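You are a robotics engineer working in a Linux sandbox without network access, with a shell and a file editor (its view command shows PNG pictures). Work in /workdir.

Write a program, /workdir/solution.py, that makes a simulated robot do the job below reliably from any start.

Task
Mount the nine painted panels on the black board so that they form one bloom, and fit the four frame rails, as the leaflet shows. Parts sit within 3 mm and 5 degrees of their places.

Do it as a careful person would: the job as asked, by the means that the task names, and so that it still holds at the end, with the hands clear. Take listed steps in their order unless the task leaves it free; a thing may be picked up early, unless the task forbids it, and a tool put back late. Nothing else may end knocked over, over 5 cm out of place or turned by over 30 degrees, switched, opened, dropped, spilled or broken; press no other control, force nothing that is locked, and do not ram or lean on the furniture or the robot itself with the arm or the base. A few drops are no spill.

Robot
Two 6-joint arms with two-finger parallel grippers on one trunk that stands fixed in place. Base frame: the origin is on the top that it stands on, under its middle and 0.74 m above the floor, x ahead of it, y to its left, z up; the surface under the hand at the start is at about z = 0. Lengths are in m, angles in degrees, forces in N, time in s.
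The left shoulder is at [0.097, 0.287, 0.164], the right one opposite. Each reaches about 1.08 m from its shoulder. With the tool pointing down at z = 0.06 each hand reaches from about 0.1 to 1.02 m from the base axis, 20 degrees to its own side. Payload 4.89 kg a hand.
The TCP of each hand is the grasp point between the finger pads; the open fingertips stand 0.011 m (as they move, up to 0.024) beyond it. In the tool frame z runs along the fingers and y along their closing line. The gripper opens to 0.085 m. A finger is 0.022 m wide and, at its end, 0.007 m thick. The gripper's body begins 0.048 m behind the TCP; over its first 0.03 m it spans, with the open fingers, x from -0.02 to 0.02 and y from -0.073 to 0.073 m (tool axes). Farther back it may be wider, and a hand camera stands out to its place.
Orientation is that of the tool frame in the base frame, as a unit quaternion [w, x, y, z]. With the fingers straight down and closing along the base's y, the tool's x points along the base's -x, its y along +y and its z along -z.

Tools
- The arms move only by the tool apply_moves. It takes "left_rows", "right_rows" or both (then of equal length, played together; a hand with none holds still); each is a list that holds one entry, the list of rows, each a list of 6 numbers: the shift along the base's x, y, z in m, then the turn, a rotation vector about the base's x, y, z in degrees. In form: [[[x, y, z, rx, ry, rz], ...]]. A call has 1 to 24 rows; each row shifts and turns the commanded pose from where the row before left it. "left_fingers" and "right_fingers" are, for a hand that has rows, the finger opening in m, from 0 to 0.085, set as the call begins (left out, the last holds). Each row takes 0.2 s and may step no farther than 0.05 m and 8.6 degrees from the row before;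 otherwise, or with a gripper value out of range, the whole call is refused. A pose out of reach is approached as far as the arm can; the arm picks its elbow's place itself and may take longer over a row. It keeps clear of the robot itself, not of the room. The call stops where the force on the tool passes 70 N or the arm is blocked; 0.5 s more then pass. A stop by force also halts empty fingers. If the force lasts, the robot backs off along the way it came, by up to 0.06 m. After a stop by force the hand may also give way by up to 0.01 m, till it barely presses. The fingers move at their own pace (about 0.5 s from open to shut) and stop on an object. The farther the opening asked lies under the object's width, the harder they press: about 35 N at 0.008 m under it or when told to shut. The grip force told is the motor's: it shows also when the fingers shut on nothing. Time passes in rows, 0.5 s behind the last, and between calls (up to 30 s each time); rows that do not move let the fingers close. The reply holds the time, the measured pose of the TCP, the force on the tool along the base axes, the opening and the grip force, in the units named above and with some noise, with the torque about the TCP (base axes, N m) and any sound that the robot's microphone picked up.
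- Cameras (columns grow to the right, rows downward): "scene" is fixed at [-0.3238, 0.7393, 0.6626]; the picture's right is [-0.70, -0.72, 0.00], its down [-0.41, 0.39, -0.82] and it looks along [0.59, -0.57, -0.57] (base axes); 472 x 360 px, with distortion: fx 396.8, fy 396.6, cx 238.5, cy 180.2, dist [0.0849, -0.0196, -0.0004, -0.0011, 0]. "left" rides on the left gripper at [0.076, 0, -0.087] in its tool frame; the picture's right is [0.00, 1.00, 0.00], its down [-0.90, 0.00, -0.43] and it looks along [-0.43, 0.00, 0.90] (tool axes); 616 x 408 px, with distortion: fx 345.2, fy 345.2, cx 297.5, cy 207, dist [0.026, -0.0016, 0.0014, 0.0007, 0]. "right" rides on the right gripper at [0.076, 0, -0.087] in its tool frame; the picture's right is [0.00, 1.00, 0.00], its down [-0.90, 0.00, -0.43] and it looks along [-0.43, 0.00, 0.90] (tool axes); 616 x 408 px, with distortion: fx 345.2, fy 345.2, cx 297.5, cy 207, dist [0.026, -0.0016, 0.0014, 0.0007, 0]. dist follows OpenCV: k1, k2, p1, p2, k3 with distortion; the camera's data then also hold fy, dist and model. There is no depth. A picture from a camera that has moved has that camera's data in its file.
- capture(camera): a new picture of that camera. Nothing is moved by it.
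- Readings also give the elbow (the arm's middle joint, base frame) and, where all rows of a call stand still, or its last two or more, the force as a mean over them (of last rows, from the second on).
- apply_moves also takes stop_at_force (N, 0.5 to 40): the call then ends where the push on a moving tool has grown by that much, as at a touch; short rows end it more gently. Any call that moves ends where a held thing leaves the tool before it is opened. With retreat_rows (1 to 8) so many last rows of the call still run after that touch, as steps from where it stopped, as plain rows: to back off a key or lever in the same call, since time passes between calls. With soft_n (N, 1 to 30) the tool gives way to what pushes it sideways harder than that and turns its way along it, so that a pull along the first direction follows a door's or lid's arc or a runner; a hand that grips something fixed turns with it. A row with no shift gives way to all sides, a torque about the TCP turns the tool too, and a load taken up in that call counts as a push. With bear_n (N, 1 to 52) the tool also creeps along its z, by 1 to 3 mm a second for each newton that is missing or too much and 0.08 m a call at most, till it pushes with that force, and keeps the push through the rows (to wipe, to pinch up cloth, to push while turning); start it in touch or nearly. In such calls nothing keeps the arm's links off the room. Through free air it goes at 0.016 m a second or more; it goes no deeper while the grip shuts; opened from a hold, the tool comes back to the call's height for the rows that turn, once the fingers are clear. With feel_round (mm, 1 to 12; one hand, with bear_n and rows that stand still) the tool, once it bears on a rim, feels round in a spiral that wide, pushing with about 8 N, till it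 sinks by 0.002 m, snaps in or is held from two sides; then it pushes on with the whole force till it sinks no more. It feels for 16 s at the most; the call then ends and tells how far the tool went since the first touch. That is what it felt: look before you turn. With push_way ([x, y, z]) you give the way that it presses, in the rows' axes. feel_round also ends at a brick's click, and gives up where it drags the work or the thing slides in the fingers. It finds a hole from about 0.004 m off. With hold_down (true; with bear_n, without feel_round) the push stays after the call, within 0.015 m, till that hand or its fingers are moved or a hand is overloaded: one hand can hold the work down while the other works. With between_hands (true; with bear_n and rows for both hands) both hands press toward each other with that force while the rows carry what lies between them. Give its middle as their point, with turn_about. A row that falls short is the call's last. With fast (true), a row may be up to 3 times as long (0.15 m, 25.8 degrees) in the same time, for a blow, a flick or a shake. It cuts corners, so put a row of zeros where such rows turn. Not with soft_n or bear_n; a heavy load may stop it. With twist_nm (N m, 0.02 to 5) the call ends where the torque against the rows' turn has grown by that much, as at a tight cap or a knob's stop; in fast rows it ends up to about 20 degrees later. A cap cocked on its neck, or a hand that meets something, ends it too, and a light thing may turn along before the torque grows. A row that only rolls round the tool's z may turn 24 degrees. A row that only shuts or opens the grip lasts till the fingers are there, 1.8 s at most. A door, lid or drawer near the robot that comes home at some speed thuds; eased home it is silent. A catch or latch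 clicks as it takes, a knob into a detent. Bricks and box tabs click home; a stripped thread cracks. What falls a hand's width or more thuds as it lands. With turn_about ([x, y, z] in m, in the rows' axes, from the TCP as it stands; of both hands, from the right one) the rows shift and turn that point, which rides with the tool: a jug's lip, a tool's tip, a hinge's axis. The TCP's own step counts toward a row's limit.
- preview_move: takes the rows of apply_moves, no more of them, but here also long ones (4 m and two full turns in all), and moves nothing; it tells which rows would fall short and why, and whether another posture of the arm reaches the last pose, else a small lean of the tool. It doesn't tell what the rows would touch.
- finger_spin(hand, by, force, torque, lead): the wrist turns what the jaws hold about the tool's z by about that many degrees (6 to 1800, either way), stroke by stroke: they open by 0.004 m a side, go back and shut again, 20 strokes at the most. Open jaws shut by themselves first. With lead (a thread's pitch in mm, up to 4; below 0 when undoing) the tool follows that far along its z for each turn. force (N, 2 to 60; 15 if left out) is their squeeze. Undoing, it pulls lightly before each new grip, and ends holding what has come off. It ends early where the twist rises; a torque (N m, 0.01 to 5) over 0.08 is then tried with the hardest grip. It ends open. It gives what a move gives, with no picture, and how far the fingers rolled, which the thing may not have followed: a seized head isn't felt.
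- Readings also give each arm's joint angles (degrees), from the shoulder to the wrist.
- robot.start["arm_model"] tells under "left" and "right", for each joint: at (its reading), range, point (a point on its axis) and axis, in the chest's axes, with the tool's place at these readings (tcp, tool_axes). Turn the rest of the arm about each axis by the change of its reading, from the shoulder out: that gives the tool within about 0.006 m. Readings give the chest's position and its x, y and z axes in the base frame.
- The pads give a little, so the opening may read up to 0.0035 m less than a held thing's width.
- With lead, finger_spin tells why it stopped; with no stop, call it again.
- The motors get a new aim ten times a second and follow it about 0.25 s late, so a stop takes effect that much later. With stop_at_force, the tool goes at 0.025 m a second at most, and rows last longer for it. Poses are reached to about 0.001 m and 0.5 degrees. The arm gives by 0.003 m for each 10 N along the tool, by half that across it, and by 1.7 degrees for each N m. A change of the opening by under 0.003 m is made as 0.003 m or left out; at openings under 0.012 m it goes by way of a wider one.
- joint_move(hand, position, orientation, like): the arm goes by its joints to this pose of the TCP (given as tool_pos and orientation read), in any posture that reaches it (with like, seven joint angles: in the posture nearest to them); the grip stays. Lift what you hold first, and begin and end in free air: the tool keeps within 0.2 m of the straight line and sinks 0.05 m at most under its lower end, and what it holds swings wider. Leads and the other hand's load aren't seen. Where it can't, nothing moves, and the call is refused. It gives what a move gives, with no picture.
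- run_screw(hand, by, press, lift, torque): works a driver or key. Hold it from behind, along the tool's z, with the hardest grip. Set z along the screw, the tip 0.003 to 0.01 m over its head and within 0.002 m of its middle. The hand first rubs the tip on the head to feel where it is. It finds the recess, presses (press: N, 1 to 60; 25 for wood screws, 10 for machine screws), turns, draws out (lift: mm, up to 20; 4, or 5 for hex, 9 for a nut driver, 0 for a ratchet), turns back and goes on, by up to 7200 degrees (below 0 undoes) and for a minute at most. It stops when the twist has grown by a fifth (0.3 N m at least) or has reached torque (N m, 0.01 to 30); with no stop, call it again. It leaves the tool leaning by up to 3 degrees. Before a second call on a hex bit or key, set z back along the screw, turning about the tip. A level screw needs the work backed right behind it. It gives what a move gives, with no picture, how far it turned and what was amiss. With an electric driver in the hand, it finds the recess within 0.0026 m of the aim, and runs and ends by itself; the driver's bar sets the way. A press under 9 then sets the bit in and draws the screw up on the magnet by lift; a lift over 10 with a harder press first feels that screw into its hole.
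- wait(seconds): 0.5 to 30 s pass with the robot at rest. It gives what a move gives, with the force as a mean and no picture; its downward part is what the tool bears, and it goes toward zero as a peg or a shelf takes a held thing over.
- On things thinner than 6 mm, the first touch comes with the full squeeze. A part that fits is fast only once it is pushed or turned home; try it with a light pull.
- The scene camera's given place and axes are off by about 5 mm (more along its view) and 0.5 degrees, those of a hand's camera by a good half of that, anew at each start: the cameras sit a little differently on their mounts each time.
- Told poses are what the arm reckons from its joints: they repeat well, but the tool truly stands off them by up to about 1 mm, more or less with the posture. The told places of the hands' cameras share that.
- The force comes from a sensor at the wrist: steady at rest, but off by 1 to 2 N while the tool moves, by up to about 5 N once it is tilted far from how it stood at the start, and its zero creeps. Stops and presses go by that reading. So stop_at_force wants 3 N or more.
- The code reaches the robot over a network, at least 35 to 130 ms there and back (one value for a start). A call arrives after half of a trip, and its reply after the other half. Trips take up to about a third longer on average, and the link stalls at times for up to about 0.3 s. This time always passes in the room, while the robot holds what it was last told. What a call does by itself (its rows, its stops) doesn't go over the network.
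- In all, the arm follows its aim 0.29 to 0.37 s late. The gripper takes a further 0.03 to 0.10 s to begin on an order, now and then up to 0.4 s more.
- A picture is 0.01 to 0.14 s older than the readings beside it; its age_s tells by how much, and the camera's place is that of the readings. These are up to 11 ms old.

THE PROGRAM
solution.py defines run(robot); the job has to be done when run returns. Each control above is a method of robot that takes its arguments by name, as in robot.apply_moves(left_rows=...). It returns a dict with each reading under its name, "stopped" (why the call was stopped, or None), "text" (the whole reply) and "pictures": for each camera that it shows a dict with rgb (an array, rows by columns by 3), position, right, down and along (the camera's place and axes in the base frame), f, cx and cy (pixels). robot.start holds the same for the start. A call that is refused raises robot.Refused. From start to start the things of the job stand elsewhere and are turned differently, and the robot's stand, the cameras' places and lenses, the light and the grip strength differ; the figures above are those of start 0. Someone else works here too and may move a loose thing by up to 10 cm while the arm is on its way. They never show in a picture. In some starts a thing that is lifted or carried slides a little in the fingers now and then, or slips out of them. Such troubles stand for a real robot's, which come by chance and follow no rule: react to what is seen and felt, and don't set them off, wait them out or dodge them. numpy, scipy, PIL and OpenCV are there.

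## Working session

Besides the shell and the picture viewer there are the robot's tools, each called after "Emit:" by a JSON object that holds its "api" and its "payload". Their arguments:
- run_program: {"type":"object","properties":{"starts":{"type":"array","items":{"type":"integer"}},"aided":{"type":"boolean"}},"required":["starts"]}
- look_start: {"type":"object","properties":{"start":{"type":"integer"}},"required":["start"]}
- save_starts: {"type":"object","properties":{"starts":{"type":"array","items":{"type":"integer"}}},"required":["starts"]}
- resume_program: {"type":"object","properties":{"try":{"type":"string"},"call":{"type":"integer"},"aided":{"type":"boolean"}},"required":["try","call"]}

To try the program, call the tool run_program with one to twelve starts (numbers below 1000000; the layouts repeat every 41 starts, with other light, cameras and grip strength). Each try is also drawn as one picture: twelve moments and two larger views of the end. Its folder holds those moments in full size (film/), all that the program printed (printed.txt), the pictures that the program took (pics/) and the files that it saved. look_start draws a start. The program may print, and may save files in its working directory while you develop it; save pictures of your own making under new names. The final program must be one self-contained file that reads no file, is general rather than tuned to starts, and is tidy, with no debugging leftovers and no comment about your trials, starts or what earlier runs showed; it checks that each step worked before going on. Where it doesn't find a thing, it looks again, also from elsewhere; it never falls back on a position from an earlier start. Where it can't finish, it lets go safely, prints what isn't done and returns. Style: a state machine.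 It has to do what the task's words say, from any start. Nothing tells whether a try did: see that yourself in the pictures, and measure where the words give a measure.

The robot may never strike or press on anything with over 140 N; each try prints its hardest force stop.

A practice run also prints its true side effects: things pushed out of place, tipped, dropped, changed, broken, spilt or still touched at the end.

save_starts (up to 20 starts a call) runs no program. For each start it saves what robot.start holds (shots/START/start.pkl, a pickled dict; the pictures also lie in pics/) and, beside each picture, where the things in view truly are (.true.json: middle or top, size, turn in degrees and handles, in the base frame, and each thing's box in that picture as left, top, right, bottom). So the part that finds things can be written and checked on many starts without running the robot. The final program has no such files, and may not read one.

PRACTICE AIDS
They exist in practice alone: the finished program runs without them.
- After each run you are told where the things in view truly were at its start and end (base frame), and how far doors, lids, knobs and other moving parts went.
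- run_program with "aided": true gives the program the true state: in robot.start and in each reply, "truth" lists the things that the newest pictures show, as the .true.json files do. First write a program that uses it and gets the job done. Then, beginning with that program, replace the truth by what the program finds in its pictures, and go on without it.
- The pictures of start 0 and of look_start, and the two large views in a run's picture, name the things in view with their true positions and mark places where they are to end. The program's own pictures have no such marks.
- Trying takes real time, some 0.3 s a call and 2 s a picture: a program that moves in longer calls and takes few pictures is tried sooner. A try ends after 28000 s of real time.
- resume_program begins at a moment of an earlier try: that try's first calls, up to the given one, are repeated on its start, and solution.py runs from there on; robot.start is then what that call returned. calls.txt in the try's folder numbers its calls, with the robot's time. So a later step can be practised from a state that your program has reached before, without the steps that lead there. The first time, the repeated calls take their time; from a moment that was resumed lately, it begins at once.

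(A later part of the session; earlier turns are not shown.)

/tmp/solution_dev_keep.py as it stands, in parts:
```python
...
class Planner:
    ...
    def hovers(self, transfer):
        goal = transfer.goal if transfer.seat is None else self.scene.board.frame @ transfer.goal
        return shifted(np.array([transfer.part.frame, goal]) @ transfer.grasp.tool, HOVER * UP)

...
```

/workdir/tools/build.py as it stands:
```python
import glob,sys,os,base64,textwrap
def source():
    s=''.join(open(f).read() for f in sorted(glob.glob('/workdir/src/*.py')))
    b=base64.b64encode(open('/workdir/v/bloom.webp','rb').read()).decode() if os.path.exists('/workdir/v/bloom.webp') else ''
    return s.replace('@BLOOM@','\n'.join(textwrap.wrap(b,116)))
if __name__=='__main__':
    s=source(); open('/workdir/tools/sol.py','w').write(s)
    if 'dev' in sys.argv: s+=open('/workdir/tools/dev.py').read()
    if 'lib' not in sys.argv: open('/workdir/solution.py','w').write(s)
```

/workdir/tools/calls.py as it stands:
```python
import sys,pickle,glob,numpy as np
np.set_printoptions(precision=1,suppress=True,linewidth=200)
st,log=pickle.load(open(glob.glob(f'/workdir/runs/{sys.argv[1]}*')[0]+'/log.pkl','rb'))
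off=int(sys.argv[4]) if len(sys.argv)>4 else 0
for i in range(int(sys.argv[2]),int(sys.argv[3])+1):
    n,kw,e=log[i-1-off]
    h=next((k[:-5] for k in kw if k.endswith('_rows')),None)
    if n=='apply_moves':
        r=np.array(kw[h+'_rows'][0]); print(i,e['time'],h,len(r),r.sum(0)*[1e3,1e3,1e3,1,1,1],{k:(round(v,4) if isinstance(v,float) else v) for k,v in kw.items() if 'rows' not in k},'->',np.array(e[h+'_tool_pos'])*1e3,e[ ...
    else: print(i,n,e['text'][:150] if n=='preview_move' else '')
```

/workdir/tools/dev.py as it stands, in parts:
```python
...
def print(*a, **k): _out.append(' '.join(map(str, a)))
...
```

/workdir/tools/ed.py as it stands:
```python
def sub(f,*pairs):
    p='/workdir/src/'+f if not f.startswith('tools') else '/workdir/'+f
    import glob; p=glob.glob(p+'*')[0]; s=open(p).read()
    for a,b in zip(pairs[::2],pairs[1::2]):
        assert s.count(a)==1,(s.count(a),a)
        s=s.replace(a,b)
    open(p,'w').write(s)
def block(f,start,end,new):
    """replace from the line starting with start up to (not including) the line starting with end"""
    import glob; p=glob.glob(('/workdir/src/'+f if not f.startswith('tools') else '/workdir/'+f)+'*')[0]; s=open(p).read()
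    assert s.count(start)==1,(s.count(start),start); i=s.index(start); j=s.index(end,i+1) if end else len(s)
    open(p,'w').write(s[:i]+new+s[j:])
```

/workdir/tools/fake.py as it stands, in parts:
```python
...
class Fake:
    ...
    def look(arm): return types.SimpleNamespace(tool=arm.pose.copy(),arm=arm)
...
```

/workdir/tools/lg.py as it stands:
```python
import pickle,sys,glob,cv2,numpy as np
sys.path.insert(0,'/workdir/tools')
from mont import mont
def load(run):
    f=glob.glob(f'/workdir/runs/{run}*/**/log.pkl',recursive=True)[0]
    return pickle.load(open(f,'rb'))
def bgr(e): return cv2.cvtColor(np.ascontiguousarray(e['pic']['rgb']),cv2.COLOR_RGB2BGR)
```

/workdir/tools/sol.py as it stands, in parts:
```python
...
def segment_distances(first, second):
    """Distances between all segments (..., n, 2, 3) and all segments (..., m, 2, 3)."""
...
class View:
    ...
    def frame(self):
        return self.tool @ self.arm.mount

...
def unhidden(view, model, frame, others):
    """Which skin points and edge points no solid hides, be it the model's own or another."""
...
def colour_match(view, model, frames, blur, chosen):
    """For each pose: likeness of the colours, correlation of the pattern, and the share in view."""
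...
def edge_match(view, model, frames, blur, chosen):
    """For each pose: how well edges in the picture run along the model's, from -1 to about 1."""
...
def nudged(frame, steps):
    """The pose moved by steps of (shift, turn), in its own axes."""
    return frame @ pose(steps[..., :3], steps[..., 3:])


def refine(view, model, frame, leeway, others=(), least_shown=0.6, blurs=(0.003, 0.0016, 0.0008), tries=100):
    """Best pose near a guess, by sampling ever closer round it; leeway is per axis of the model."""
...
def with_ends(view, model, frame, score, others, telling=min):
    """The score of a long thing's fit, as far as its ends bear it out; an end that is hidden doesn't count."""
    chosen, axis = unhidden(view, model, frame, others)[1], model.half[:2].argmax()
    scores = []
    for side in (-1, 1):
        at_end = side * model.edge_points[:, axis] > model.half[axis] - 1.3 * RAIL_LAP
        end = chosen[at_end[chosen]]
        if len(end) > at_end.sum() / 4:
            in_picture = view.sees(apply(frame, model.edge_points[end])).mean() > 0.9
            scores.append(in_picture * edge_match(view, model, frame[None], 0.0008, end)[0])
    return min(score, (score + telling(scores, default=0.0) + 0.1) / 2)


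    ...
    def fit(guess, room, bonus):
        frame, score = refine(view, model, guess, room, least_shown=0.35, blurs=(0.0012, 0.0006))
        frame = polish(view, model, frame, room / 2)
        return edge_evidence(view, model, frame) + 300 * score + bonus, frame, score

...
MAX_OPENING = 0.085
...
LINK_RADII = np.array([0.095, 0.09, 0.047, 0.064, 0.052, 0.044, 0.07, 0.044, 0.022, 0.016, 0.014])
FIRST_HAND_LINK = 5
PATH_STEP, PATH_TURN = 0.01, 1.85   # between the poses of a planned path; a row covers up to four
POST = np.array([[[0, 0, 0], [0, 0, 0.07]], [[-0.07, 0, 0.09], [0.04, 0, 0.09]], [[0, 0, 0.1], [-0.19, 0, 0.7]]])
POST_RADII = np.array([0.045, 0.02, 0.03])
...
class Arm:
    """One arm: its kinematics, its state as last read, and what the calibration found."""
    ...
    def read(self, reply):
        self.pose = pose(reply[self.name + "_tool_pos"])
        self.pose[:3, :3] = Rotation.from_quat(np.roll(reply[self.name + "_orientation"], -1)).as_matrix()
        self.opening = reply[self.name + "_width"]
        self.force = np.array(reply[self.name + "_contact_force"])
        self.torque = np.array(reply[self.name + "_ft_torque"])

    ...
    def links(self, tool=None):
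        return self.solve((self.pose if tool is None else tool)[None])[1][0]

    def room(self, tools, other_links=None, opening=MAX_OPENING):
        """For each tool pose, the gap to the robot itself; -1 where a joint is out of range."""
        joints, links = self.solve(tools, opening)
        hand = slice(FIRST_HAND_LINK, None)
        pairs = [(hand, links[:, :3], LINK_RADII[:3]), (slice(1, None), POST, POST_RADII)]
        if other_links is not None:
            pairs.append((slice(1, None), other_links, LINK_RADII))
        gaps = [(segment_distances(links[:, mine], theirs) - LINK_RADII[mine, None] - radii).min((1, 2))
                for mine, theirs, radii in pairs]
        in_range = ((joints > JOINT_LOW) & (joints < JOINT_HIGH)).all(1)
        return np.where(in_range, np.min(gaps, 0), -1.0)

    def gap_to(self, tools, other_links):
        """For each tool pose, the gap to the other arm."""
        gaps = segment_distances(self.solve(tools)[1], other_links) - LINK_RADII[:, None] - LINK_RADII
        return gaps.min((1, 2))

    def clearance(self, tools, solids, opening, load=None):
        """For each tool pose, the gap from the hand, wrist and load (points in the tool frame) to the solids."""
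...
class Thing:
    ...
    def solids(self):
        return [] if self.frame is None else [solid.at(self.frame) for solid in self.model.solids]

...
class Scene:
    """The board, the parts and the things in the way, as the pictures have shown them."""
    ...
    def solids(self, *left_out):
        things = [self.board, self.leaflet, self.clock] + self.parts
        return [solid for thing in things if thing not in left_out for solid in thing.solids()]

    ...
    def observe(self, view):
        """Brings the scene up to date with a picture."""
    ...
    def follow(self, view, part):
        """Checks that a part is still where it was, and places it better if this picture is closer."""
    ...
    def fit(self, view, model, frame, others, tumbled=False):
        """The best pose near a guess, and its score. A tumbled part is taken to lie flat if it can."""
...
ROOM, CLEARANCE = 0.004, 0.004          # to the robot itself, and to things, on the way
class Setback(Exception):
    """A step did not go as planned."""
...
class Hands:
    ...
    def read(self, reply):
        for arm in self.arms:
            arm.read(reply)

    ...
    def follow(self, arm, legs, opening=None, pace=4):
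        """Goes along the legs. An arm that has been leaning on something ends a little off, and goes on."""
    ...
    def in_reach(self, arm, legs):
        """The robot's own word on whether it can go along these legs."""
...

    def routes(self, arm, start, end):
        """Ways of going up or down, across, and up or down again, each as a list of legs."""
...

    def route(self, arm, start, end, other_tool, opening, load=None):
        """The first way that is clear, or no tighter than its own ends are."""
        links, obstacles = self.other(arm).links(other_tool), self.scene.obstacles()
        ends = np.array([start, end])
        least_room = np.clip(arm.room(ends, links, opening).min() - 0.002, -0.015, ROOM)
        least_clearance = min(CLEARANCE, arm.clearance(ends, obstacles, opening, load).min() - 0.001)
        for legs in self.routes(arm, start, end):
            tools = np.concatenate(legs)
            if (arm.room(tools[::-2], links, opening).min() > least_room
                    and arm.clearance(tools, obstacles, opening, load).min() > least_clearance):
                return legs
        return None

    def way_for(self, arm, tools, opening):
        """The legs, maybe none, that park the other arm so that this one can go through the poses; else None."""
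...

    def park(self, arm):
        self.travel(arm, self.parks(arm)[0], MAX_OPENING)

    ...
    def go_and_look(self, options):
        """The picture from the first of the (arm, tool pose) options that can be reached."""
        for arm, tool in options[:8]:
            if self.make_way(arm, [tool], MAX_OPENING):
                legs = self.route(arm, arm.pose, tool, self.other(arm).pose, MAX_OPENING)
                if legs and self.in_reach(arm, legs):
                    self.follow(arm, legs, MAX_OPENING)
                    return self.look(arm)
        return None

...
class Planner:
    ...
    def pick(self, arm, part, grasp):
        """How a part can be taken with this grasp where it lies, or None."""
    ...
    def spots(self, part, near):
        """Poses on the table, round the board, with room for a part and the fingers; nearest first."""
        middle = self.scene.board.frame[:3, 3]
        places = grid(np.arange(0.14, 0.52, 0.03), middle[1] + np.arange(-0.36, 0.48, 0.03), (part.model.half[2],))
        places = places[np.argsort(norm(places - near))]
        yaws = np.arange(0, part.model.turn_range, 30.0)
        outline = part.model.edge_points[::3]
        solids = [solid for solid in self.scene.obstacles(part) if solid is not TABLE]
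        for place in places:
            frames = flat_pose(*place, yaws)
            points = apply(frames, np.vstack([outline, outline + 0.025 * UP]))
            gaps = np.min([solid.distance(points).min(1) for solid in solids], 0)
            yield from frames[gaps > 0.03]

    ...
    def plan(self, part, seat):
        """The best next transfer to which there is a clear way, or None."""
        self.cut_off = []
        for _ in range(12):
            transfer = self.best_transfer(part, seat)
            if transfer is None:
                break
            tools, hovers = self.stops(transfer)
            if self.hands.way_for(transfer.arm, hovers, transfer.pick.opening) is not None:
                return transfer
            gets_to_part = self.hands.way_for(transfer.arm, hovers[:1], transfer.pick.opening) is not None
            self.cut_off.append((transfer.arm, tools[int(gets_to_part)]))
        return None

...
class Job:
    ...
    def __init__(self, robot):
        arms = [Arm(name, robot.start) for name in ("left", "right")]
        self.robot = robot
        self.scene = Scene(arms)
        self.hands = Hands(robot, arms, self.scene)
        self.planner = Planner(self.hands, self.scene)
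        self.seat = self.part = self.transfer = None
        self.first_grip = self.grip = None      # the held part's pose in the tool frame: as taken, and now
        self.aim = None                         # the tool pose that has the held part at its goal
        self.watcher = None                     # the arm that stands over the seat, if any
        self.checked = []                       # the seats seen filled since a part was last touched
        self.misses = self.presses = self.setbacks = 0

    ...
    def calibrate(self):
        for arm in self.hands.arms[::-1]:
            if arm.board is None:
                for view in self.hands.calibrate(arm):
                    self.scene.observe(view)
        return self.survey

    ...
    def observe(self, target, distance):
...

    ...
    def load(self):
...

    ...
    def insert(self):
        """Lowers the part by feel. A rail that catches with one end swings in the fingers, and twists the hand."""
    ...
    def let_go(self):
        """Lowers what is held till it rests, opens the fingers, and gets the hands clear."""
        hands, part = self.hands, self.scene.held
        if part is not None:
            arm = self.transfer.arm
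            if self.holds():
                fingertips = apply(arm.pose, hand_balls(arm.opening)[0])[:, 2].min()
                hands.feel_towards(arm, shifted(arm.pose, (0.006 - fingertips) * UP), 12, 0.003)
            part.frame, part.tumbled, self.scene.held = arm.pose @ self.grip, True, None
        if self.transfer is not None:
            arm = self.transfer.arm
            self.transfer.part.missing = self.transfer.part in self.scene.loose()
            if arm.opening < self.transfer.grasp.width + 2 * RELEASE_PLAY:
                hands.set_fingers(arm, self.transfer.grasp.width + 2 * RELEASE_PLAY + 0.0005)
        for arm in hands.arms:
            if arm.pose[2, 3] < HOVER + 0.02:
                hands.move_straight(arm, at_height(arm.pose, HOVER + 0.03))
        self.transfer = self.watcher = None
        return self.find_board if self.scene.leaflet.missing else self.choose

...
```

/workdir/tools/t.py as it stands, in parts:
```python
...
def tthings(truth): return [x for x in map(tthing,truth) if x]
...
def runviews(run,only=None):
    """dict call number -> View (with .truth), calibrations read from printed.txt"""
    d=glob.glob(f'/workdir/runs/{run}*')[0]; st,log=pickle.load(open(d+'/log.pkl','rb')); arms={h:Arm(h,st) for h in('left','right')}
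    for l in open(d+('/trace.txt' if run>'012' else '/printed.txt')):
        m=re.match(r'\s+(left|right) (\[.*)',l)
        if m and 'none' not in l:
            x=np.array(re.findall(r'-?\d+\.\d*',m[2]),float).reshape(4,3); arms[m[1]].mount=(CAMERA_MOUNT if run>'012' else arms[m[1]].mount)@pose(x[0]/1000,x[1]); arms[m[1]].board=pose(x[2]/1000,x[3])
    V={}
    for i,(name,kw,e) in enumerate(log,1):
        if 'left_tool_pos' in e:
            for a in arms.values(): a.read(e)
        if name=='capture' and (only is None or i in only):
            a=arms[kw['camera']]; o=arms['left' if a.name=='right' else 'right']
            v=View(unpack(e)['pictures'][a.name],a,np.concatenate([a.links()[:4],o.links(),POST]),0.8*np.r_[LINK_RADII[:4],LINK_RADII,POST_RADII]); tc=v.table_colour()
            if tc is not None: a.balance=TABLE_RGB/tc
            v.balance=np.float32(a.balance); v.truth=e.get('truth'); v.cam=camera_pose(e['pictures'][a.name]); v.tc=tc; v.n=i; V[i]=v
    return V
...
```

View /workdir/v/a.png

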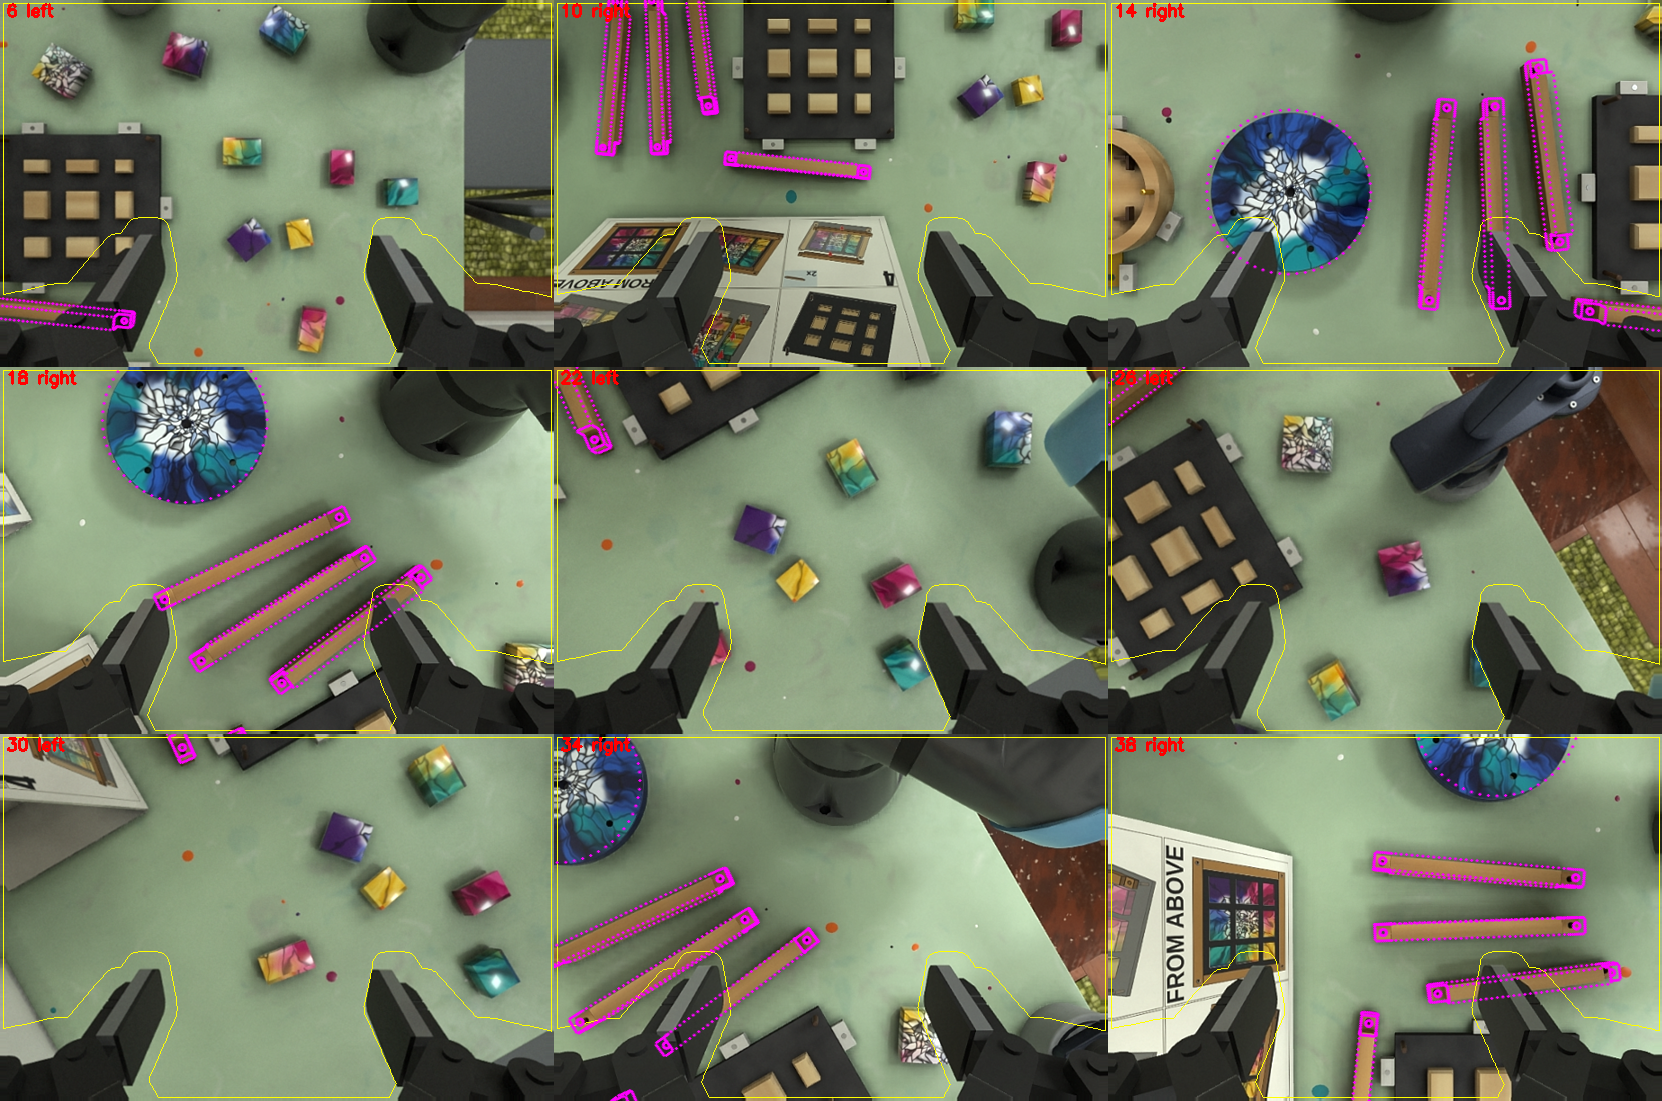

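```bash
cd /workdir/tools && cat > x.py <<'EOF'
from t import *
import sys
run=sys.argv[1]
V=runviews(run)
st,log=pickle.load(open(glob.glob(f'/workdir/runs/{run}*')[0]+'/log.pkl','rb'))
arms=[Arm(h,st) for h in('left','right')]
S=Scene(arms)
for n,v in V.items():
    S.observe(v)
    TT=[(m,f) for m,f in tthings(v.truth) if 'rail' in m.name]
    print(n,[ (p.model.name, p.frame[:2,3]) for p in S.parts if not p.missing and 'rail' in p.model.name])
    for m,f in TT:
        mm_=[x for x in S.rail_models if x.name==m.name][0]
        fr,sc=S.fit(v,mm_,f,S.solids(*S.parts[9:]))
        _,s0=refine(v,mm_,fr,np.ones(6)*1e-5,S.solids(*S.parts[9:]),0.85)
        ch=unhidden(v,mm_,fr,())
        l,p,sh=colour_match(v,mm_,fr[None],0.0008,ch[0]); e=edge_match(v,mm_,fr[None],0.0008,ch[1])
        print('    ',m.name,f[:2,3],'score %.2f raw %.2f like %.2f shown %.2f edge %.2f'%(sc,s0,l[0],sh[0],e[0]),(fr[:3,3]-f[:3,3])*1000)
EOF
python3 x.py 019_start21
```

```text
6 []
     short rail [ 0.295 -0.246] score 0.00 raw 0.00 like 0.00 shown 0.00 edge 0.00 [-59.535  -7.274   0.   ]
     long rail [ 0.349 -0.307] score 0.00 raw 0.00 like 0.00 shown 0.00 edge 0.00 [-59.946  -2.104   0.   ]
     short rail [ 0.48  -0.103] score 0.01 raw 0.01 like 0.25 shown 0.05 edge 0.00 [ 6.118 58.194  0.   ]
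     long rail [ 0.35  -0.372] score 0.00 raw 0.00 like 0.00 shown 0.00 edge 0.00 [59.756 -5.217  0.   ]
10 []
     short rail [ 0.295 -0.246] score 0.45 raw 0.80 like 0.96 shown 0.79 edge 0.68 [4.161 1.614 0.   ]
     long rail [ 0.349 -0.307] score 0.48 raw 0.87 like 0.94 shown 0.98 edge 0.75 [ 1.098  3.397 -0.   ]
     short rail [ 0.48  -0.103] score 0.66 raw 0.80 like 0.88 shown 1.00 edge 0.67 [ 0.102 -0.657 -0.   ]
     long rail [ 0.35  -0.372] score 0.49 raw 0.89 like 0.93 shown 0.98 edge 0.76 [ 1.79   5.328 -0.   ]
14 []
     short rail [ 0.295 -0.246] score 0.47 raw 0.84 like 0.94 shown 0.99 edge 0.66 [ 2.76  -6.063  0.   ]
     long rail [ 0.349 -0.307] score 0.36 raw 0.62 like 0.96 shown 0.57 edge 0.85 [ 1.953 -4.522  0.   ]
     short rail [ 0.48  -0.103] score 0.00 raw 0.00 like 0.00 shown 0.00 edge 0.00 [ -6.305 -59.645   0.   ]
     long rail [ 0.35  -0.372] score 0.67 raw 0.84 like 0.91 shown 1.00 edge 0.71 [ 2.136 -2.153  0.   ]
18 []
     short rail [ 0.295 -0.246] score 0.53 raw 0.68 like 0.92 shown 0.74 edge 0.55 [ 2.865 -3.95  -0.   ]
     long rail [ 0.349 -0.307] score 0.67 raw 0.85 like 0.92 shown 1.00 edge 0.70 [ 2.573 -1.038 -0.   ]
     short rail [ 0.48  -0.103] score 0.05 raw 0.05 like 0.26 shown 0.24 edge 0.00 [ -9.487 -64.455  -0.   ]
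     long rail [ 0.35  -0.372] score 0.51 raw 0.92 like 0.93 shown 0.95 edge 0.90 [3.148 0.151 0.   ]
22 []
     short rail [ 0.295 -0.246] score 0.00 raw 0.00 like 0.00 shown 0.00 edge 0.00 [-59.535  -7.274   0.   ]
     long rail [ 0.349 -0.307] score 0.00 raw 0.00 like 0.00 shown 0.00 edge 0.00 [-59.946  -2.104   0.   ]
     short rail [ 0.48  -0.103] score 0.28 raw 0.46 like 0.95 shown 0.43 edge 0.78 [-1.253  5.329 -0.   ]
     long rail [ 0.35  -0.372] score 0.00 raw 0.00 like 0.00 shown 0.00 edge 0.00 [59.756 -5.217  0.   ]
26 []
     short rail [ 0.295 -0.246] score 0.20 raw 0.31 like 0.99 shown 0.30 edge 0.65 [-23.207   4.839  -0.   ]
     long rail [ 0.349 -0.307] score 0.00 raw 0.00 like 0.00 shown 0.00 edge 0.00 [-59.946  -2.104   0.   ]
     short rail [ 0.48  -0.103] score 0.00 raw 0.00 like 0.00 shown 0.00 edge 0.00 [ -6.305 -59.645   0.   ]
     long rail [ 0.35  -0.372] score 0.00 raw 0.00 like 0.00 shown 0.00 edge 0.00 [59.756 -5.217  0.   ]
30 []
     short rail [ 0.295 -0.246] score 0.00 raw 0.00 like 0.00 shown 0.00 edge 0.00 [-59.535  -7.274   0.   ]
     long rail [ 0.349 -0.307] score 0.00 raw 0.00 like 0.00 shown 0.00 edge 0.00 [-59.946  -2.104   0.   ]
     short rail [ 0.48  -0.103] score 0.10 raw 0.11 like 0.33 shown 0.39 edge 0.08 [ 8.666 64.934 -0.   ]
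     long rail [ 0.35  -0.372] score 0.00 raw 0.00 like 0.00 shown 0.00 edge 0.00 [59.756 -5.217  0.   ]
34 []
     short rail [ 0.295 -0.246] score 0.34 raw 0.58 like 0.95 shown 0.56 edge 0.77 [-0.142 -0.313  0.   ]
     long rail [ 0.349 -0.307] score 0.47 raw 0.84 like 0.94 shown 0.82 edge 0.74 [-0.733  0.885 -0.   ]
     short rail [ 0.48  -0.103] score 0.00 raw 0.00 like 0.00 shown 0.00 edge 0.00 [ -6.305 -59.645   0.   ]
     long rail [ 0.35  -0.372] score 0.49 raw 0.88 like 0.96 shown 0.94 edge 0.75 [-0.87   2.726  0.   ]
38 [('short rail', array([ 0.357, -0.307]))]
     short rail [ 0.295 -0.246] score 0.46 raw 0.53 like 0.91 shown 0.58 edge 0.52 [ 6.538 -1.814 -0.   ]
     long rail [ 0.349 -0.307] score 0.68 raw 0.87 like 0.92 shown 1.00 edge 0.78 [ 6.279  0.167 -0.   ]
     short rail [ 0.48  -0.103] score 0.27 raw 0.44 like 0.91 shown 0.43 edge 0.80 [ 0.402 -2.83  -0.   ]
     long rail [ 0.35  -0.372] score 0.62 raw 0.82 like 0.88 shown 1.00 edge 0.72 [6.59  1.752 0.   ]
```

```bash
cd /workdir/tools && cat > /tmp/e.py <<'EOF'
import sys; sys.path.insert(0,'/workdir/tools')
from ed import *
sub('c_','''    scores = []
    for side in (-1, 1):
        at_end =''','''    nearby = nudged(frame, np.outer(np.linspace(-0.002, 0.002, 9), np.eye(6)[axis]))
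    scores = []
    for side in (-1, 1):
        at_end =''',
'edge_match(view, model, frame[None], 0.0008, end)[0])','edge_match(view, model, nearby, 0.0008, end).max())')
EOF
python3 /tmp/e.py; python3 x.py 019_start21 | grep -v "raw 0.[0-4]"
```

```text
6 []
10 [('short rail', array([ 0.48 , -0.104]))]
     short rail [ 0.295 -0.246] score 0.45 raw 0.80 like 0.96 shown 0.79 edge 0.68 [4.161 1.614 0.   ]
     long rail [ 0.349 -0.307] score 0.48 raw 0.87 like 0.94 shown 0.98 edge 0.75 [ 1.098  3.397 -0.   ]
     short rail [ 0.48  -0.103] score 0.78 raw 0.80 like 0.88 shown 1.00 edge 0.67 [ 0.102 -0.657 -0.   ]
     long rail [ 0.35  -0.372] score 0.49 raw 0.89 like 0.93 shown 0.98 edge 0.76 [ 1.79   5.328 -0.   ]
14 [('short rail', array([ 0.48 , -0.104])), ('long rail', array([ 0.352, -0.374]))]
     short rail [ 0.295 -0.246] score 0.47 raw 0.84 like 0.94 shown 0.99 edge 0.66 [ 2.76  -6.063  0.   ]
     long rail [ 0.349 -0.307] score 0.36 raw 0.62 like 0.96 shown 0.57 edge 0.85 [ 1.953 -4.522  0.   ]
     long rail [ 0.35  -0.372] score 0.70 raw 0.84 like 0.91 shown 1.00 edge 0.71 [ 2.136 -2.153  0.   ]
18 [('short rail', array([ 0.48 , -0.104])), ('long rail', array([ 0.353, -0.372])), ('long rail', array([ 0.352, -0.308]))]
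     short rail [ 0.295 -0.246] score 0.65 raw 0.68 like 0.92 shown 0.74 edge 0.55 [ 2.865 -3.95  -0.   ]
     long rail [ 0.349 -0.307] score 0.72 raw 0.85 like 0.92 shown 1.00 edge 0.70 [ 2.573 -1.038 -0.   ]
     long rail [ 0.35  -0.372] score 0.51 raw 0.92 like 0.93 shown 0.95 edge 0.90 [3.148 0.151 0.   ]
22 [('short rail', array([ 0.48 , -0.104])), ('long rail', array([ 0.353, -0.372])), ('long rail', array([ 0.352, -0.308]))]
26 [('short rail', array([ 0.48 , -0.104])), ('long rail', array([ 0.353, -0.372])), ('long rail', array([ 0.352, -0.308]))]
30 [('short rail', array([ 0.48 , -0.104])), ('long rail', array([ 0.353, -0.372])), ('long rail', array([ 0.352, -0.308]))]
34 [('short rail', array([ 0.48 , -0.104])), ('long rail', array([ 0.349, -0.369])), ('long rail', array([ 0.348, -0.306]))]
     short rail [ 0.295 -0.246] score 0.34 raw 0.58 like 0.95 shown 0.56 edge 0.77 [-0.142 -0.313  0.   ]
     long rail [ 0.349 -0.307] score 0.47 raw 0.84 like 0.94 shown 0.82 edge 0.74 [-0.733  0.885 -0.   ]
     long rail [ 0.35  -0.372] score 0.49 raw 0.88 like 0.96 shown 0.94 edge 0.75 [-0.87   2.726  0.   ]
38 [('short rail', array([ 0.48 , -0.104])), ('long rail', array([ 0.351, -0.37 ])), ('long rail', array([ 0.35 , -0.307]))]
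     short rail [ 0.295 -0.246] score 0.53 raw 0.53 like 0.91 shown 0.58 edge 0.52 [ 6.538 -1.814 -0.   ]
     long rail [ 0.349 -0.307] score 0.72 raw 0.87 like 0.92 shown 1.00 edge 0.78 [ 6.279  0.167 -0.   ]
     long rail [ 0.35  -0.372] score 0.63 raw 0.82 like 0.88 shown 1.00 edge 0.72 [6.59  1.752 0.   ]
```

```bash
cd /workdir && python3 tools/calls.py 019_start1 34 39; python3 - <<'EOF'
import pickle,numpy as np
st,log=pickle.load(open('/workdir/runs/019_start1/log.pkl','rb'))
for i in (36,37,38): print(i,log[i-1][0],log[i-1][2]['text'][:900]); 
st,log=pickle.load(open('/workdir/runs/018_start4/log.pkl','rb'))
for i in (415,416,417): print(i,log[i-1][0],log[i-1][2]['text'][:900]); 
EOF
```

```text
36 capture taken
37 apply_moves time: 69.8
left_tool_pos: [0.3575, 0.6329, 0.42]
left_orientation: [-0.002, -0.478, 0.878, -0.001]
left_contact_force: [-0.2, -0.6, -0.1]
left_ft_torque: [0.08, -0.02, 0.01]
left_width: 0.0852
left_grasp_force: 0.1
left_joint angles: [-57.1, -19.0, 0.0, 94.7, 75.5, 90.0, 0.0]
left_elbow: [-0.009, 0.2999, 0.5659]
left hand out of reach, approached as far as the arm can: row 20 (row 20: the arm would meet the other arm; short by 0.033 m and 4.0 degrees)
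right_tool_pos: [0.1712, 0.1952, 0.2492]
right_orientation: [-0.156, 0.689, 0.69, 0.156]
right_contact_force: [0.1, -0.1, -1.9]
right_ft_torque: [0.17, 0.03, -0.01]
right_width: 0.0852
right_grasp_force: 0.1
right_joint angles: [62.9, 7.3, 0.0, 106.3, 136.6, 78.6, 155.1]
right_elbow: [0.0789, -0.3687, 0.5861]
left joints allow a turn about the tool's z of: [170.0, -170.0]
chest position: [0.0001, -0.0, 0.164]
chest axes: [[1.0, 0.0, 0.0], [
38 apply_moves time: 70.8
left_tool_pos: [0.3574, 0.6331, 0.4199]
left_orientation: [-0.002, -0.478, 0.878, -0.001]
left_contact_force: [-0.3, -0.1, -0.4]
left_ft_torque: [0.01, -0.04, 0.01]
left_width: 0.0852
left_grasp_force: 0.1
left_joint angles: [-57.1, -19.0, 0.0, 94.7, 75.4, 90.0, 0.0]
left_elbow: [-0.009, 0.2999, 0.5659]
left hand out of reach, approached as far as the arm can: row 1 (row 1: the arm would meet the other arm; short by 0.029 m and 4.0 degrees)
right_tool_pos: [0.1712, 0.1953, 0.2492]
right_orientation: [-0.156, 0.689, 0.69, 0.156]
right_contact_force: [-0.2, -0.4, -2.0]
right_ft_torque: [0.21, 0.0, -0.03]
right_width: 0.0852
right_grasp_force: 0.0
right_joint angles: [62.9, 7.3, 0.0, 106.3, 136.6, 78.6, 155.1]
right_elbow: [0.0789, -0.3687, 0.5861]
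left joints allow a turn about the tool's z of: [170.0, -170.0]
chest position: [0.0001, -0.0, 0.164]
chest axes: [[1.0, 0.0, 0.0], [
415 capture taken
416 apply_moves time: 708.4
left_tool_pos: [0.447, -0.2719, 0.1591]
left_orientation: [-0.047, 0.941, 0.275, 0.191]
left_contact_force: [0.8, -0.7, -0.4]
left_ft_torque: [0.1, 0.13, 0.09]
left_width: 0.0849
left_grasp_force: 0.2
left_joint angles: [57.9, 45.8, 0.0, 55.9, 102.5, 112.7, -89.7]
left_elbow: [0.2162, 0.1578, 0.46]
left hand out of reach, approached as far as the arm can: row 15 (row 15: the arm would meet the other arm; short by 0.005 m and 0.0 degrees)
right_tool_pos: [-0.0388, -0.6917, 0.3802]
right_orientation: [-0.001, 0.932, 0.362, 0.003]
right_contact_force: [-0.5, 0.3, -0.2]
right_ft_torque: [-0.05, -0.08, -0.01]
right_width: 0.0851
right_grasp_force: 0.0
right_joint angles: [-137.6, -31.5, 0.0, 107.2, 75.3, 90.0, 0.0]
right_elbow: [0.229, -0.275, 0.5258]
left joints allow a turn about the tool's z of: [80.0, -260.0]
chest position: [0.0001, -0.0001, 0.1641]
chest axes: [[1.0, -0.0001
417 apply_moves time: 712.6
left_tool_pos: [0.4694, 0.3068, 0.1592]
left_orientation: [-0.056, 0.942, 0.253, 0.214]
left_contact_force: [1.0, -1.2, -0.3]
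left_mean force: [0.73, -0.38, -0.67]
left_ft_torque: [0.17, 0.14, 0.14]
left_width: 0.0849
left_grasp_force: 0.0
left_joint angles: [5.5, -9.3, 0.0, 137.5, 149.6, 104.4, -147.2]
left_elbow: [-0.0093, 0.4201, 0.584]
right_tool_pos: [-0.0387, -0.6916, 0.3802]
right_orientation: [-0.002, 0.932, 0.362, 0.003]
right_contact_force: [-0.4, 0.3, -0.5]
right_mean force: [-0.47, 0.29, -0.5]
right_ft_torque: [-0.06, -0.06, 0.0]
right_width: 0.0851
right_grasp_force: 0.0
right_joint angles: [-137.6, -31.5, 0.0, 107.2, 75.3, 90.1, 0.0]
right_elbow: [0.229, -0.275, 0.5258]
left joints allow a turn about the tool's z of: [20.0, -320.0]
chest position: [0.0001, -0.0001, 0.1641]
chest axes: [[1.0, 0.0, 0.0], [0.0, 1.0, 0.0], [0.0, 0.0, 1.0]]Traceback (most recent call last):
  File "/workdir/tools/calls.py", line 6, in <module>
    n,kw,e=log[i-1-off]
           ~~~^^^^^^^^^
IndexError: list index out of range
```

```bash
cd /workdir/tools && cat > x.py <<'EOF'
from t import *
import collections
names='base shoulder upper elbow fore w1 w2 grip knuck cam fing'.split()
def gaps(st,e):
    arms=[Arm(h,st) for h in('left','right')]
    for a in arms: a.read(e)
    g=segment_distances(arms[0].links(),arms[1].links())-LINK_RADII[:,None]-LINK_RADII
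    o=np.argsort(g.ravel())[:3]
    return [(names[i//11],names[i%11],round(g.ravel()[i]*1000)) for i in o]
for d in sorted(glob.glob('/workdir/runs/01[2-9]*')):
    try: st,log=pickle.load(open(d+'/log.pkl','rb'))
    except Exception: continue
    best=[]
    for i,(n,kw,e) in enumerate(log,1):
        if n=='apply_moves':
            if 'other arm' in e['text']: print(d[-12:],i,'STOP',gaps(st,e))
            else: best.append((gaps(st,e)[0][2],gaps(st,e)[0][:2]))
        if n=='preview_move' and 'other arm' in e['text']: print(d[-12:],i,'preview',e['text'][:200])
    print(d[-12:],sorted(set(best))[:3])
EOF
python3 x.py
```

```text
/012_start15 [(-3, ('w2', 'w2')), (2, ('w2', 'w2')), (5, ('w2', 'w2'))]
s/012_start3 [(19, ('w2', 'w2')), (25, ('w2', 'w2')), (31, ('w2', 'w2'))]
s/012_start4 [(8, ('cam', 'w2')), (14, ('cam', 'w2')), (25, ('cam', 'w2'))]
s/012_start5 [(34, ('w2', 'shoulder')), (46, ('grip', 'shoulder')), (78, ('w2', 'fing'))]
/015_start15 [(25, ('upper', 'w2')), (34, ('upper', 'w2')), (40, ('base', 'grip'))]
s/015_start3 [(32, ('shoulder', 'cam')), (34, ('shoulder', 'cam')), (36, ('shoulder', 'cam'))]
s/015_start4 [(51, ('knuck', 'w2')), (53, ('knuck', 'w2')), (66, ('knuck', 'w2'))]
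s/015_start5 [(40, ('w2', 'shoulder')), (43, ('w2', 'fing')), (48, ('w2', 'fing'))]
/018_start15 [(38, ('knuck', 'shoulder')), (40, ('knuck', 'shoulder')), (44, ('w2', 'w2'))]
/018_start24 [(41, ('elbow', 'w2')), (46, ('shoulder', 'knuck')), (48, ('elbow', 'w2'))]
/018_start37 [(35, ('elbow', 'w2')), (35, ('w2', 'elbow')), (44, ('cam', 'shoulder'))]
s/018_start4 416 STOP [('w2', 'upper', 20), ('grip', 'upper', 27), ('w2', 'elbow', 27)]
s/018_start4 [(33, ('w2', 'elbow')), (65, ('w2', 'cam')), (83, ('shoulder', 'cam'))]
s/019_start1 37 STOP [('upper', 'cam', 6), ('upper', 'grip', 46), ('elbow', 'w2', 49)]
s/019_start1 38 STOP [('upper', 'cam', 6), ('upper', 'grip', 46), ('elbow', 'w2', 49)]
s/019_start1 [(61, ('elbow', 'w2')), (82, ('w2', 'w2')), (110, ('w2', 'w2'))]
/019_start17 [(109, ('upper', 'cam')), (124, ('upper', 'fing')), (162, ('upper', 'fing'))]
/019_start21 [(191, ('w2', 'w2')), (269, ('fing', 'shoulder')), (319, ('knuck', 'w2'))]
/019_start29 [(115, ('upper', 'cam')), (254, ('elbow', 'w2')), (256, ('elbow', 'w2'))]
/019_start32 [(129, ('w2', 'w2')), (131, ('w2', 'w2')), (220, ('w2', 'w2'))]
/019_start33 [(94, ('upper', 'cam')), (107, ('upper', 'cam')), (130, ('upper', 'fing'))]
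/019_start40 [(153, ('cam', 'w2')), (196, ('w2', 'w2')), (238, ('cam', 'w2'))]
s/019_start8 [(83, ('shoulder', 'fing')), (86, ('shoulder', 'fing')), (90, ('upper', 'knuck'))]
```

```bash
cd /workdir/tools && cat > /tmp/e.py <<'EOF'
import sys; sys.path.insert(0,'/workdir/tools')
from ed import *
sub('d_','''FIRST_HAND_LINK = 5
''','''FIRST_HAND_LINK = 5
ARMS_APART = 0.02                   # what the robot keeps between its arms
''','pairs.append((slice(1, None), other_links, LINK_RADII))','pairs.append((slice(1, None), other_links, LINK_RADII + ARMS_APART))')
block('f_','    def route(self, arm, start, end, other_tool','    def park(self','''    def clear_routes(self, arm, start, end, other_tool, opening, load=None):
        """The ways that are clear, or no tighter than their own ends are."""
        links, obstacles = self.other(arm).links(other_tool), self.scene.obstacles()
        ends = np.array([start, end])
        least_room = np.clip(arm.room(ends, links, opening).min() - 0.002, -0.03, ROOM)
        least_clearance = min(CLEARANCE, arm.clearance(ends, obstacles, opening, load).min() - 0.001)
        for legs in self.routes(arm, start, end):
            tools = np.concatenate(legs)
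            if (arm.room(tools[::-2], links, opening).min() > least_room
                    and arm.clearance(tools, obstacles, opening, load).min() > least_clearance):
                yield legs

    def route(self, arm, start, end, other_tool, opening):
        return next(self.clear_routes(arm, start, end, other_tool, opening), None)

    def go(self, arm, target, opening=None, load=None):
        """Takes a clear way to a pose, if there is one that the robot can go; tells whether there was."""
        ways = self.clear_routes(arm, arm.pose, target, self.other(arm).pose, max(arm.opening, opening or 0), load)
        for legs in itertools.islice(ways, 5):
            if self.in_reach(arm, legs):
                self.follow(arm, legs, opening, 4 if load is None else 3)
                return True
        return False

    def parks_for(self, arm, tools, opening):
        """Poses at which the other arm can stay or park, so that this one gets through the tool poses."""
        other = self.other(arm)
        stops = [arm.pose, *tools]
        parks = [other.pose] + self.parks(other)
        gaps = np.array([arm.gap_to(np.array(tools), other.links(park)).min() for park in parks])
        for park in (parks[index] for index in np.argsort(-np.minimum(gaps, 0.035).round(2), kind="stable")):
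            if all(self.route(arm, a, b, park, opening) for a, b in zip(stops, stops[1:])):
                if park is other.pose or self.route(other, other.pose, park, arm.pose, other.opening):
                    yield park

    def has_way(self, arm, tools, opening):
        return next(self.parks_for(arm, tools, opening), None) is not None

    def make_way(self, arm, tools, opening):
        other = self.other(arm)
        return any(park is other.pose or self.go(other, park) for park in self.parks_for(arm, tools, opening))

    def travel(self, arm, target, opening=None, load=None):
        if not self.go(arm, target, opening, load):
            self.make_way(arm, [target], max(arm.opening, opening or 0))
            if not self.go(arm, target, opening, load):
                raise Setback(f"no clear way for the {arm.name} arm")

''')
sub('f_','''            if self.make_way(arm, [tool], MAX_OPENING):
                legs = self.route(arm, arm.pose, tool, self.other(arm).pose, MAX_OPENING)
                if legs and self.in_reach(arm, legs):
                    self.follow(arm, legs, MAX_OPENING)
                    return self.look(arm)
''','''            if self.make_way(arm, [tool], MAX_OPENING) and self.go(arm, tool, MAX_OPENING):
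                return self.look(arm)
''')
sub('g_','if self.hands.way_for(transfer.arm, hovers, transfer.pick.opening) is not None:','if self.hands.has_way(transfer.arm, hovers, transfer.pick.opening):',
'self.hands.way_for(transfer.arm, hovers[:1], transfer.pick.opening) is not None','self.hands.has_way(transfer.arm, hovers[:1], transfer.pick.opening)')
sub('h_','''        self.checked = []                       # the seats''','''        self.surveyed = False
        self.checked = []                       # the seats''',
'''            if arm.board is None:
                for view''','''            if arm.board is None and self.setbacks < 4:
                for view''',
'''        middle = self.scene.board.frame[:3, 3]
        for aside in''','''        middle, self.surveyed = self.scene.board.frame[:3, 3], True
        for aside in''',
'return self.find_board if self.scene.leaflet.missing else self.choose','return self.choose if self.surveyed else self.find_board')
EOF
python3 /tmp/e.py; cat fake.py fakeall.sh
```

```text
# kinematic stand-in for the robot: checks planning only (scene filled from saved truth)
from t import *
import sol, types
BOARDS={2:(.332,-.07),8:(.332,.53),9:(.332,.03),17:(.332,.43),21:(.332,-.07),24:(.332,-.07),30:(.332,-.07),33:(.332,.53)}
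def layout(k,rng=None):
    allt={}
    for kk in (k,k+41,k+82):
        for f in glob.glob(f'/workdir/shots/{kk}/pics/*.true.json'):
            for t in json.load(open(f))['things']: allt[t['name'],tuple(t['centre'])]=t
    TT=tthings(allt.values())
    if not any(m is BOARD for m,f in TT): TT.append((BOARD,flat_pose(*BOARDS[k],0,0)))
    b=[f for m,f in TT if m is BOARD][0]
    if not any(m is CLOCK for m,f in TT): TT.append((CLOCK,shifted(b,[.005,-.46,0])))
    if not any(m is LEAF for m,f in TT): TT.append((LEAF,shifted(b,[.3,0,0])))
    rng=rng or np.random.default_rng(k)
    def put(m):
        while True:
            f=flat_pose(rng.uniform(.02,.6),b[1,3]+(rng.uniform(-.1,.48) if m.patterned else rng.uniform(-.38,-.1)),m.half[2],rng.uniform(-180,180) if m.patterned else rng.normal(0,6))
            P=apply(f,m.edge_points)
            if min(s.at(g).distance(P).min() for mm,g in TT for s in mm.solids)>(.02 if m.patterned else .006) and min(norm(P[:,:2]-[.06,y]).min() for y in(.42,-.42))>.12 and norm(P[:,:2]).min()>.09: return f
    for m in list(PAN.values())+[SHORT,LONG]:
        while sum(mm is m for mm,f in TT)<(1 if m.patterned else 2): TT.append((m,put(m)))
    return TT
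class Fake:
    class Refused(Exception): pass
    def __init__(s,k):
        s.start=start(k); s.p={h:Arm(h,s.start).pose for h in('left','right')}; s.w={'left':.085,'right':.085}; s.rows=0; s.job=None
    def apply_moves(s,**kw):
        h='left' if 'left_rows' in kw else 'right'
        for r in kw[h+'_rows'][0]:
            assert norm(np.array(r[:3]))<=.05 and norm(np.array(r[3:]))<=8.6,r
            p=s.p[h][:3,3]+r[:3]; s.p[h]=pose(turn=r[3:])@s.p[h]; s.p[h][:3,3]=p; s.rows+=1
        if h+'_fingers' in kw:
            s.w[h]=kw[h+'_fingers']; T=s.job.transfer
            if T and abs(s.w[h]-T.grasp.width+SQUEEZE)<1e-6: s.w[h]=T.grasp.width
        r={'stopped':None}
        for h,p in s.p.items(): r.update({h+'_tool_pos':p[:3,3].copy(),h+'_orientation':np.roll(Rotation.from_matrix(p[:3,:3]).as_quat(),1),h+'_width':s.w[h],h+'_ft_torque':[0,0,0],h+'_contact_force':[0,0,0]})
        return r
    def preview_move(s,**kw): return {'text':'every row is in reach'}
def simulate(k,TT=None,verbose=False):
    TT=TT or layout(k); R=Fake(k); J=Job(R); R.job=J; S=J.scene; out=[]
    def fill(things):
        for m,f in TT:
            for t in things:
                if t.model.name==m.name and t.frame is None: t.frame=f.copy(); t.missing=False; break
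    def look(arm): return types.SimpleNamespace(tool=arm.pose.copy(),arm=arm)
    def observe(view):
        fill([S.board,S.leaflet,S.clock]+S.parts) if S.board.frame is None else None
        for p in S.parts: p.missing=False
    def calibrate(arm):
        spots = apply(S.board.frame, grid((-0.04, 0.04), (-0.05, 0.05), (BOARD_TOP,)))
        found = [J.hands.free_viewpoints(arm, spot, (0.2, 0.27), (10.0, 25.5, 38.0)) for spot in spots]
        tools, slants = (np.concatenate(column) for column in zip(*found))
        n=sum(J.hands.go_and_look([(arm,t)]) is not None for t in in_touring_order(arm, varied(tools, np.abs(slants - 25.5) / 40, 6)))
        if n<6: out.append(f'cal{arm.name[0]}{n}')
        if n>=3: arm.board=S.board.frame
        return []
    J.hands.look=look; S.observe=observe; J.hands.calibrate=calibrate; J.measure_grip=lambda *a:False; J.sits=lambda *a,**k:True; S.confirm=lambda *a:None; J.inspect=lambda:J.finish
    sol.polish=lambda v,m,f,*a:f; sol.refine=lambda v,m,f,*a,**k:(f,1)
    plan=J.planner.plan
    def p(part,seat):
        T=plan(part,seat)
        if T: out.append(f"{T.arm.name[0].upper()}{T.part.model.name[-1] if T.part.model.patterned else T.part.model.name[0]}"+(f"t{np.degrees(np.arccos(-T.grasp.tool[2,2])):.0f}" if T.grasp.tool[2,2]>-.999 else '')+(f'o{norm(T.pick.way_out)*1000:.0f}' if norm(T.pick.way_out) else '')+('' if T.seat else '~')+('!' if T.grasp.cost-np.degrees(np.arccos(-T.grasp.tool[2,2]))/10>3.9 else ''))
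        return T
    J.planner.plan=p
    msgs=[]; sol.print=lambda *a:msgs.append(' '.join(map(str,a)))
    t=time.time(); J.run()
    print(k,S.board.frame[:2,3],f'{time.time()-t:.0f}s rows {R.rows}',' '.join(out),[m for m in msgs if 'All panels' not in m][:5],flush=True)
    return J
if __name__=='__main__':
    for k in map(int,sys.argv[1:]): simulate(k)
cd /workdir; export OMP_NUM_THREADS=1; python3 tools/build.py lib
(timeout 550 python3 tools/fake.py $(seq 0 2 40) > v/f0.txt 2>&1 &  sleep 3; timeout 550 python3 tools/fake.py $(seq 1 2 40) > v/f1.txt 2>&1; wait); sort -n v/f0.txt v/f1.txt | cut -c1-260
```

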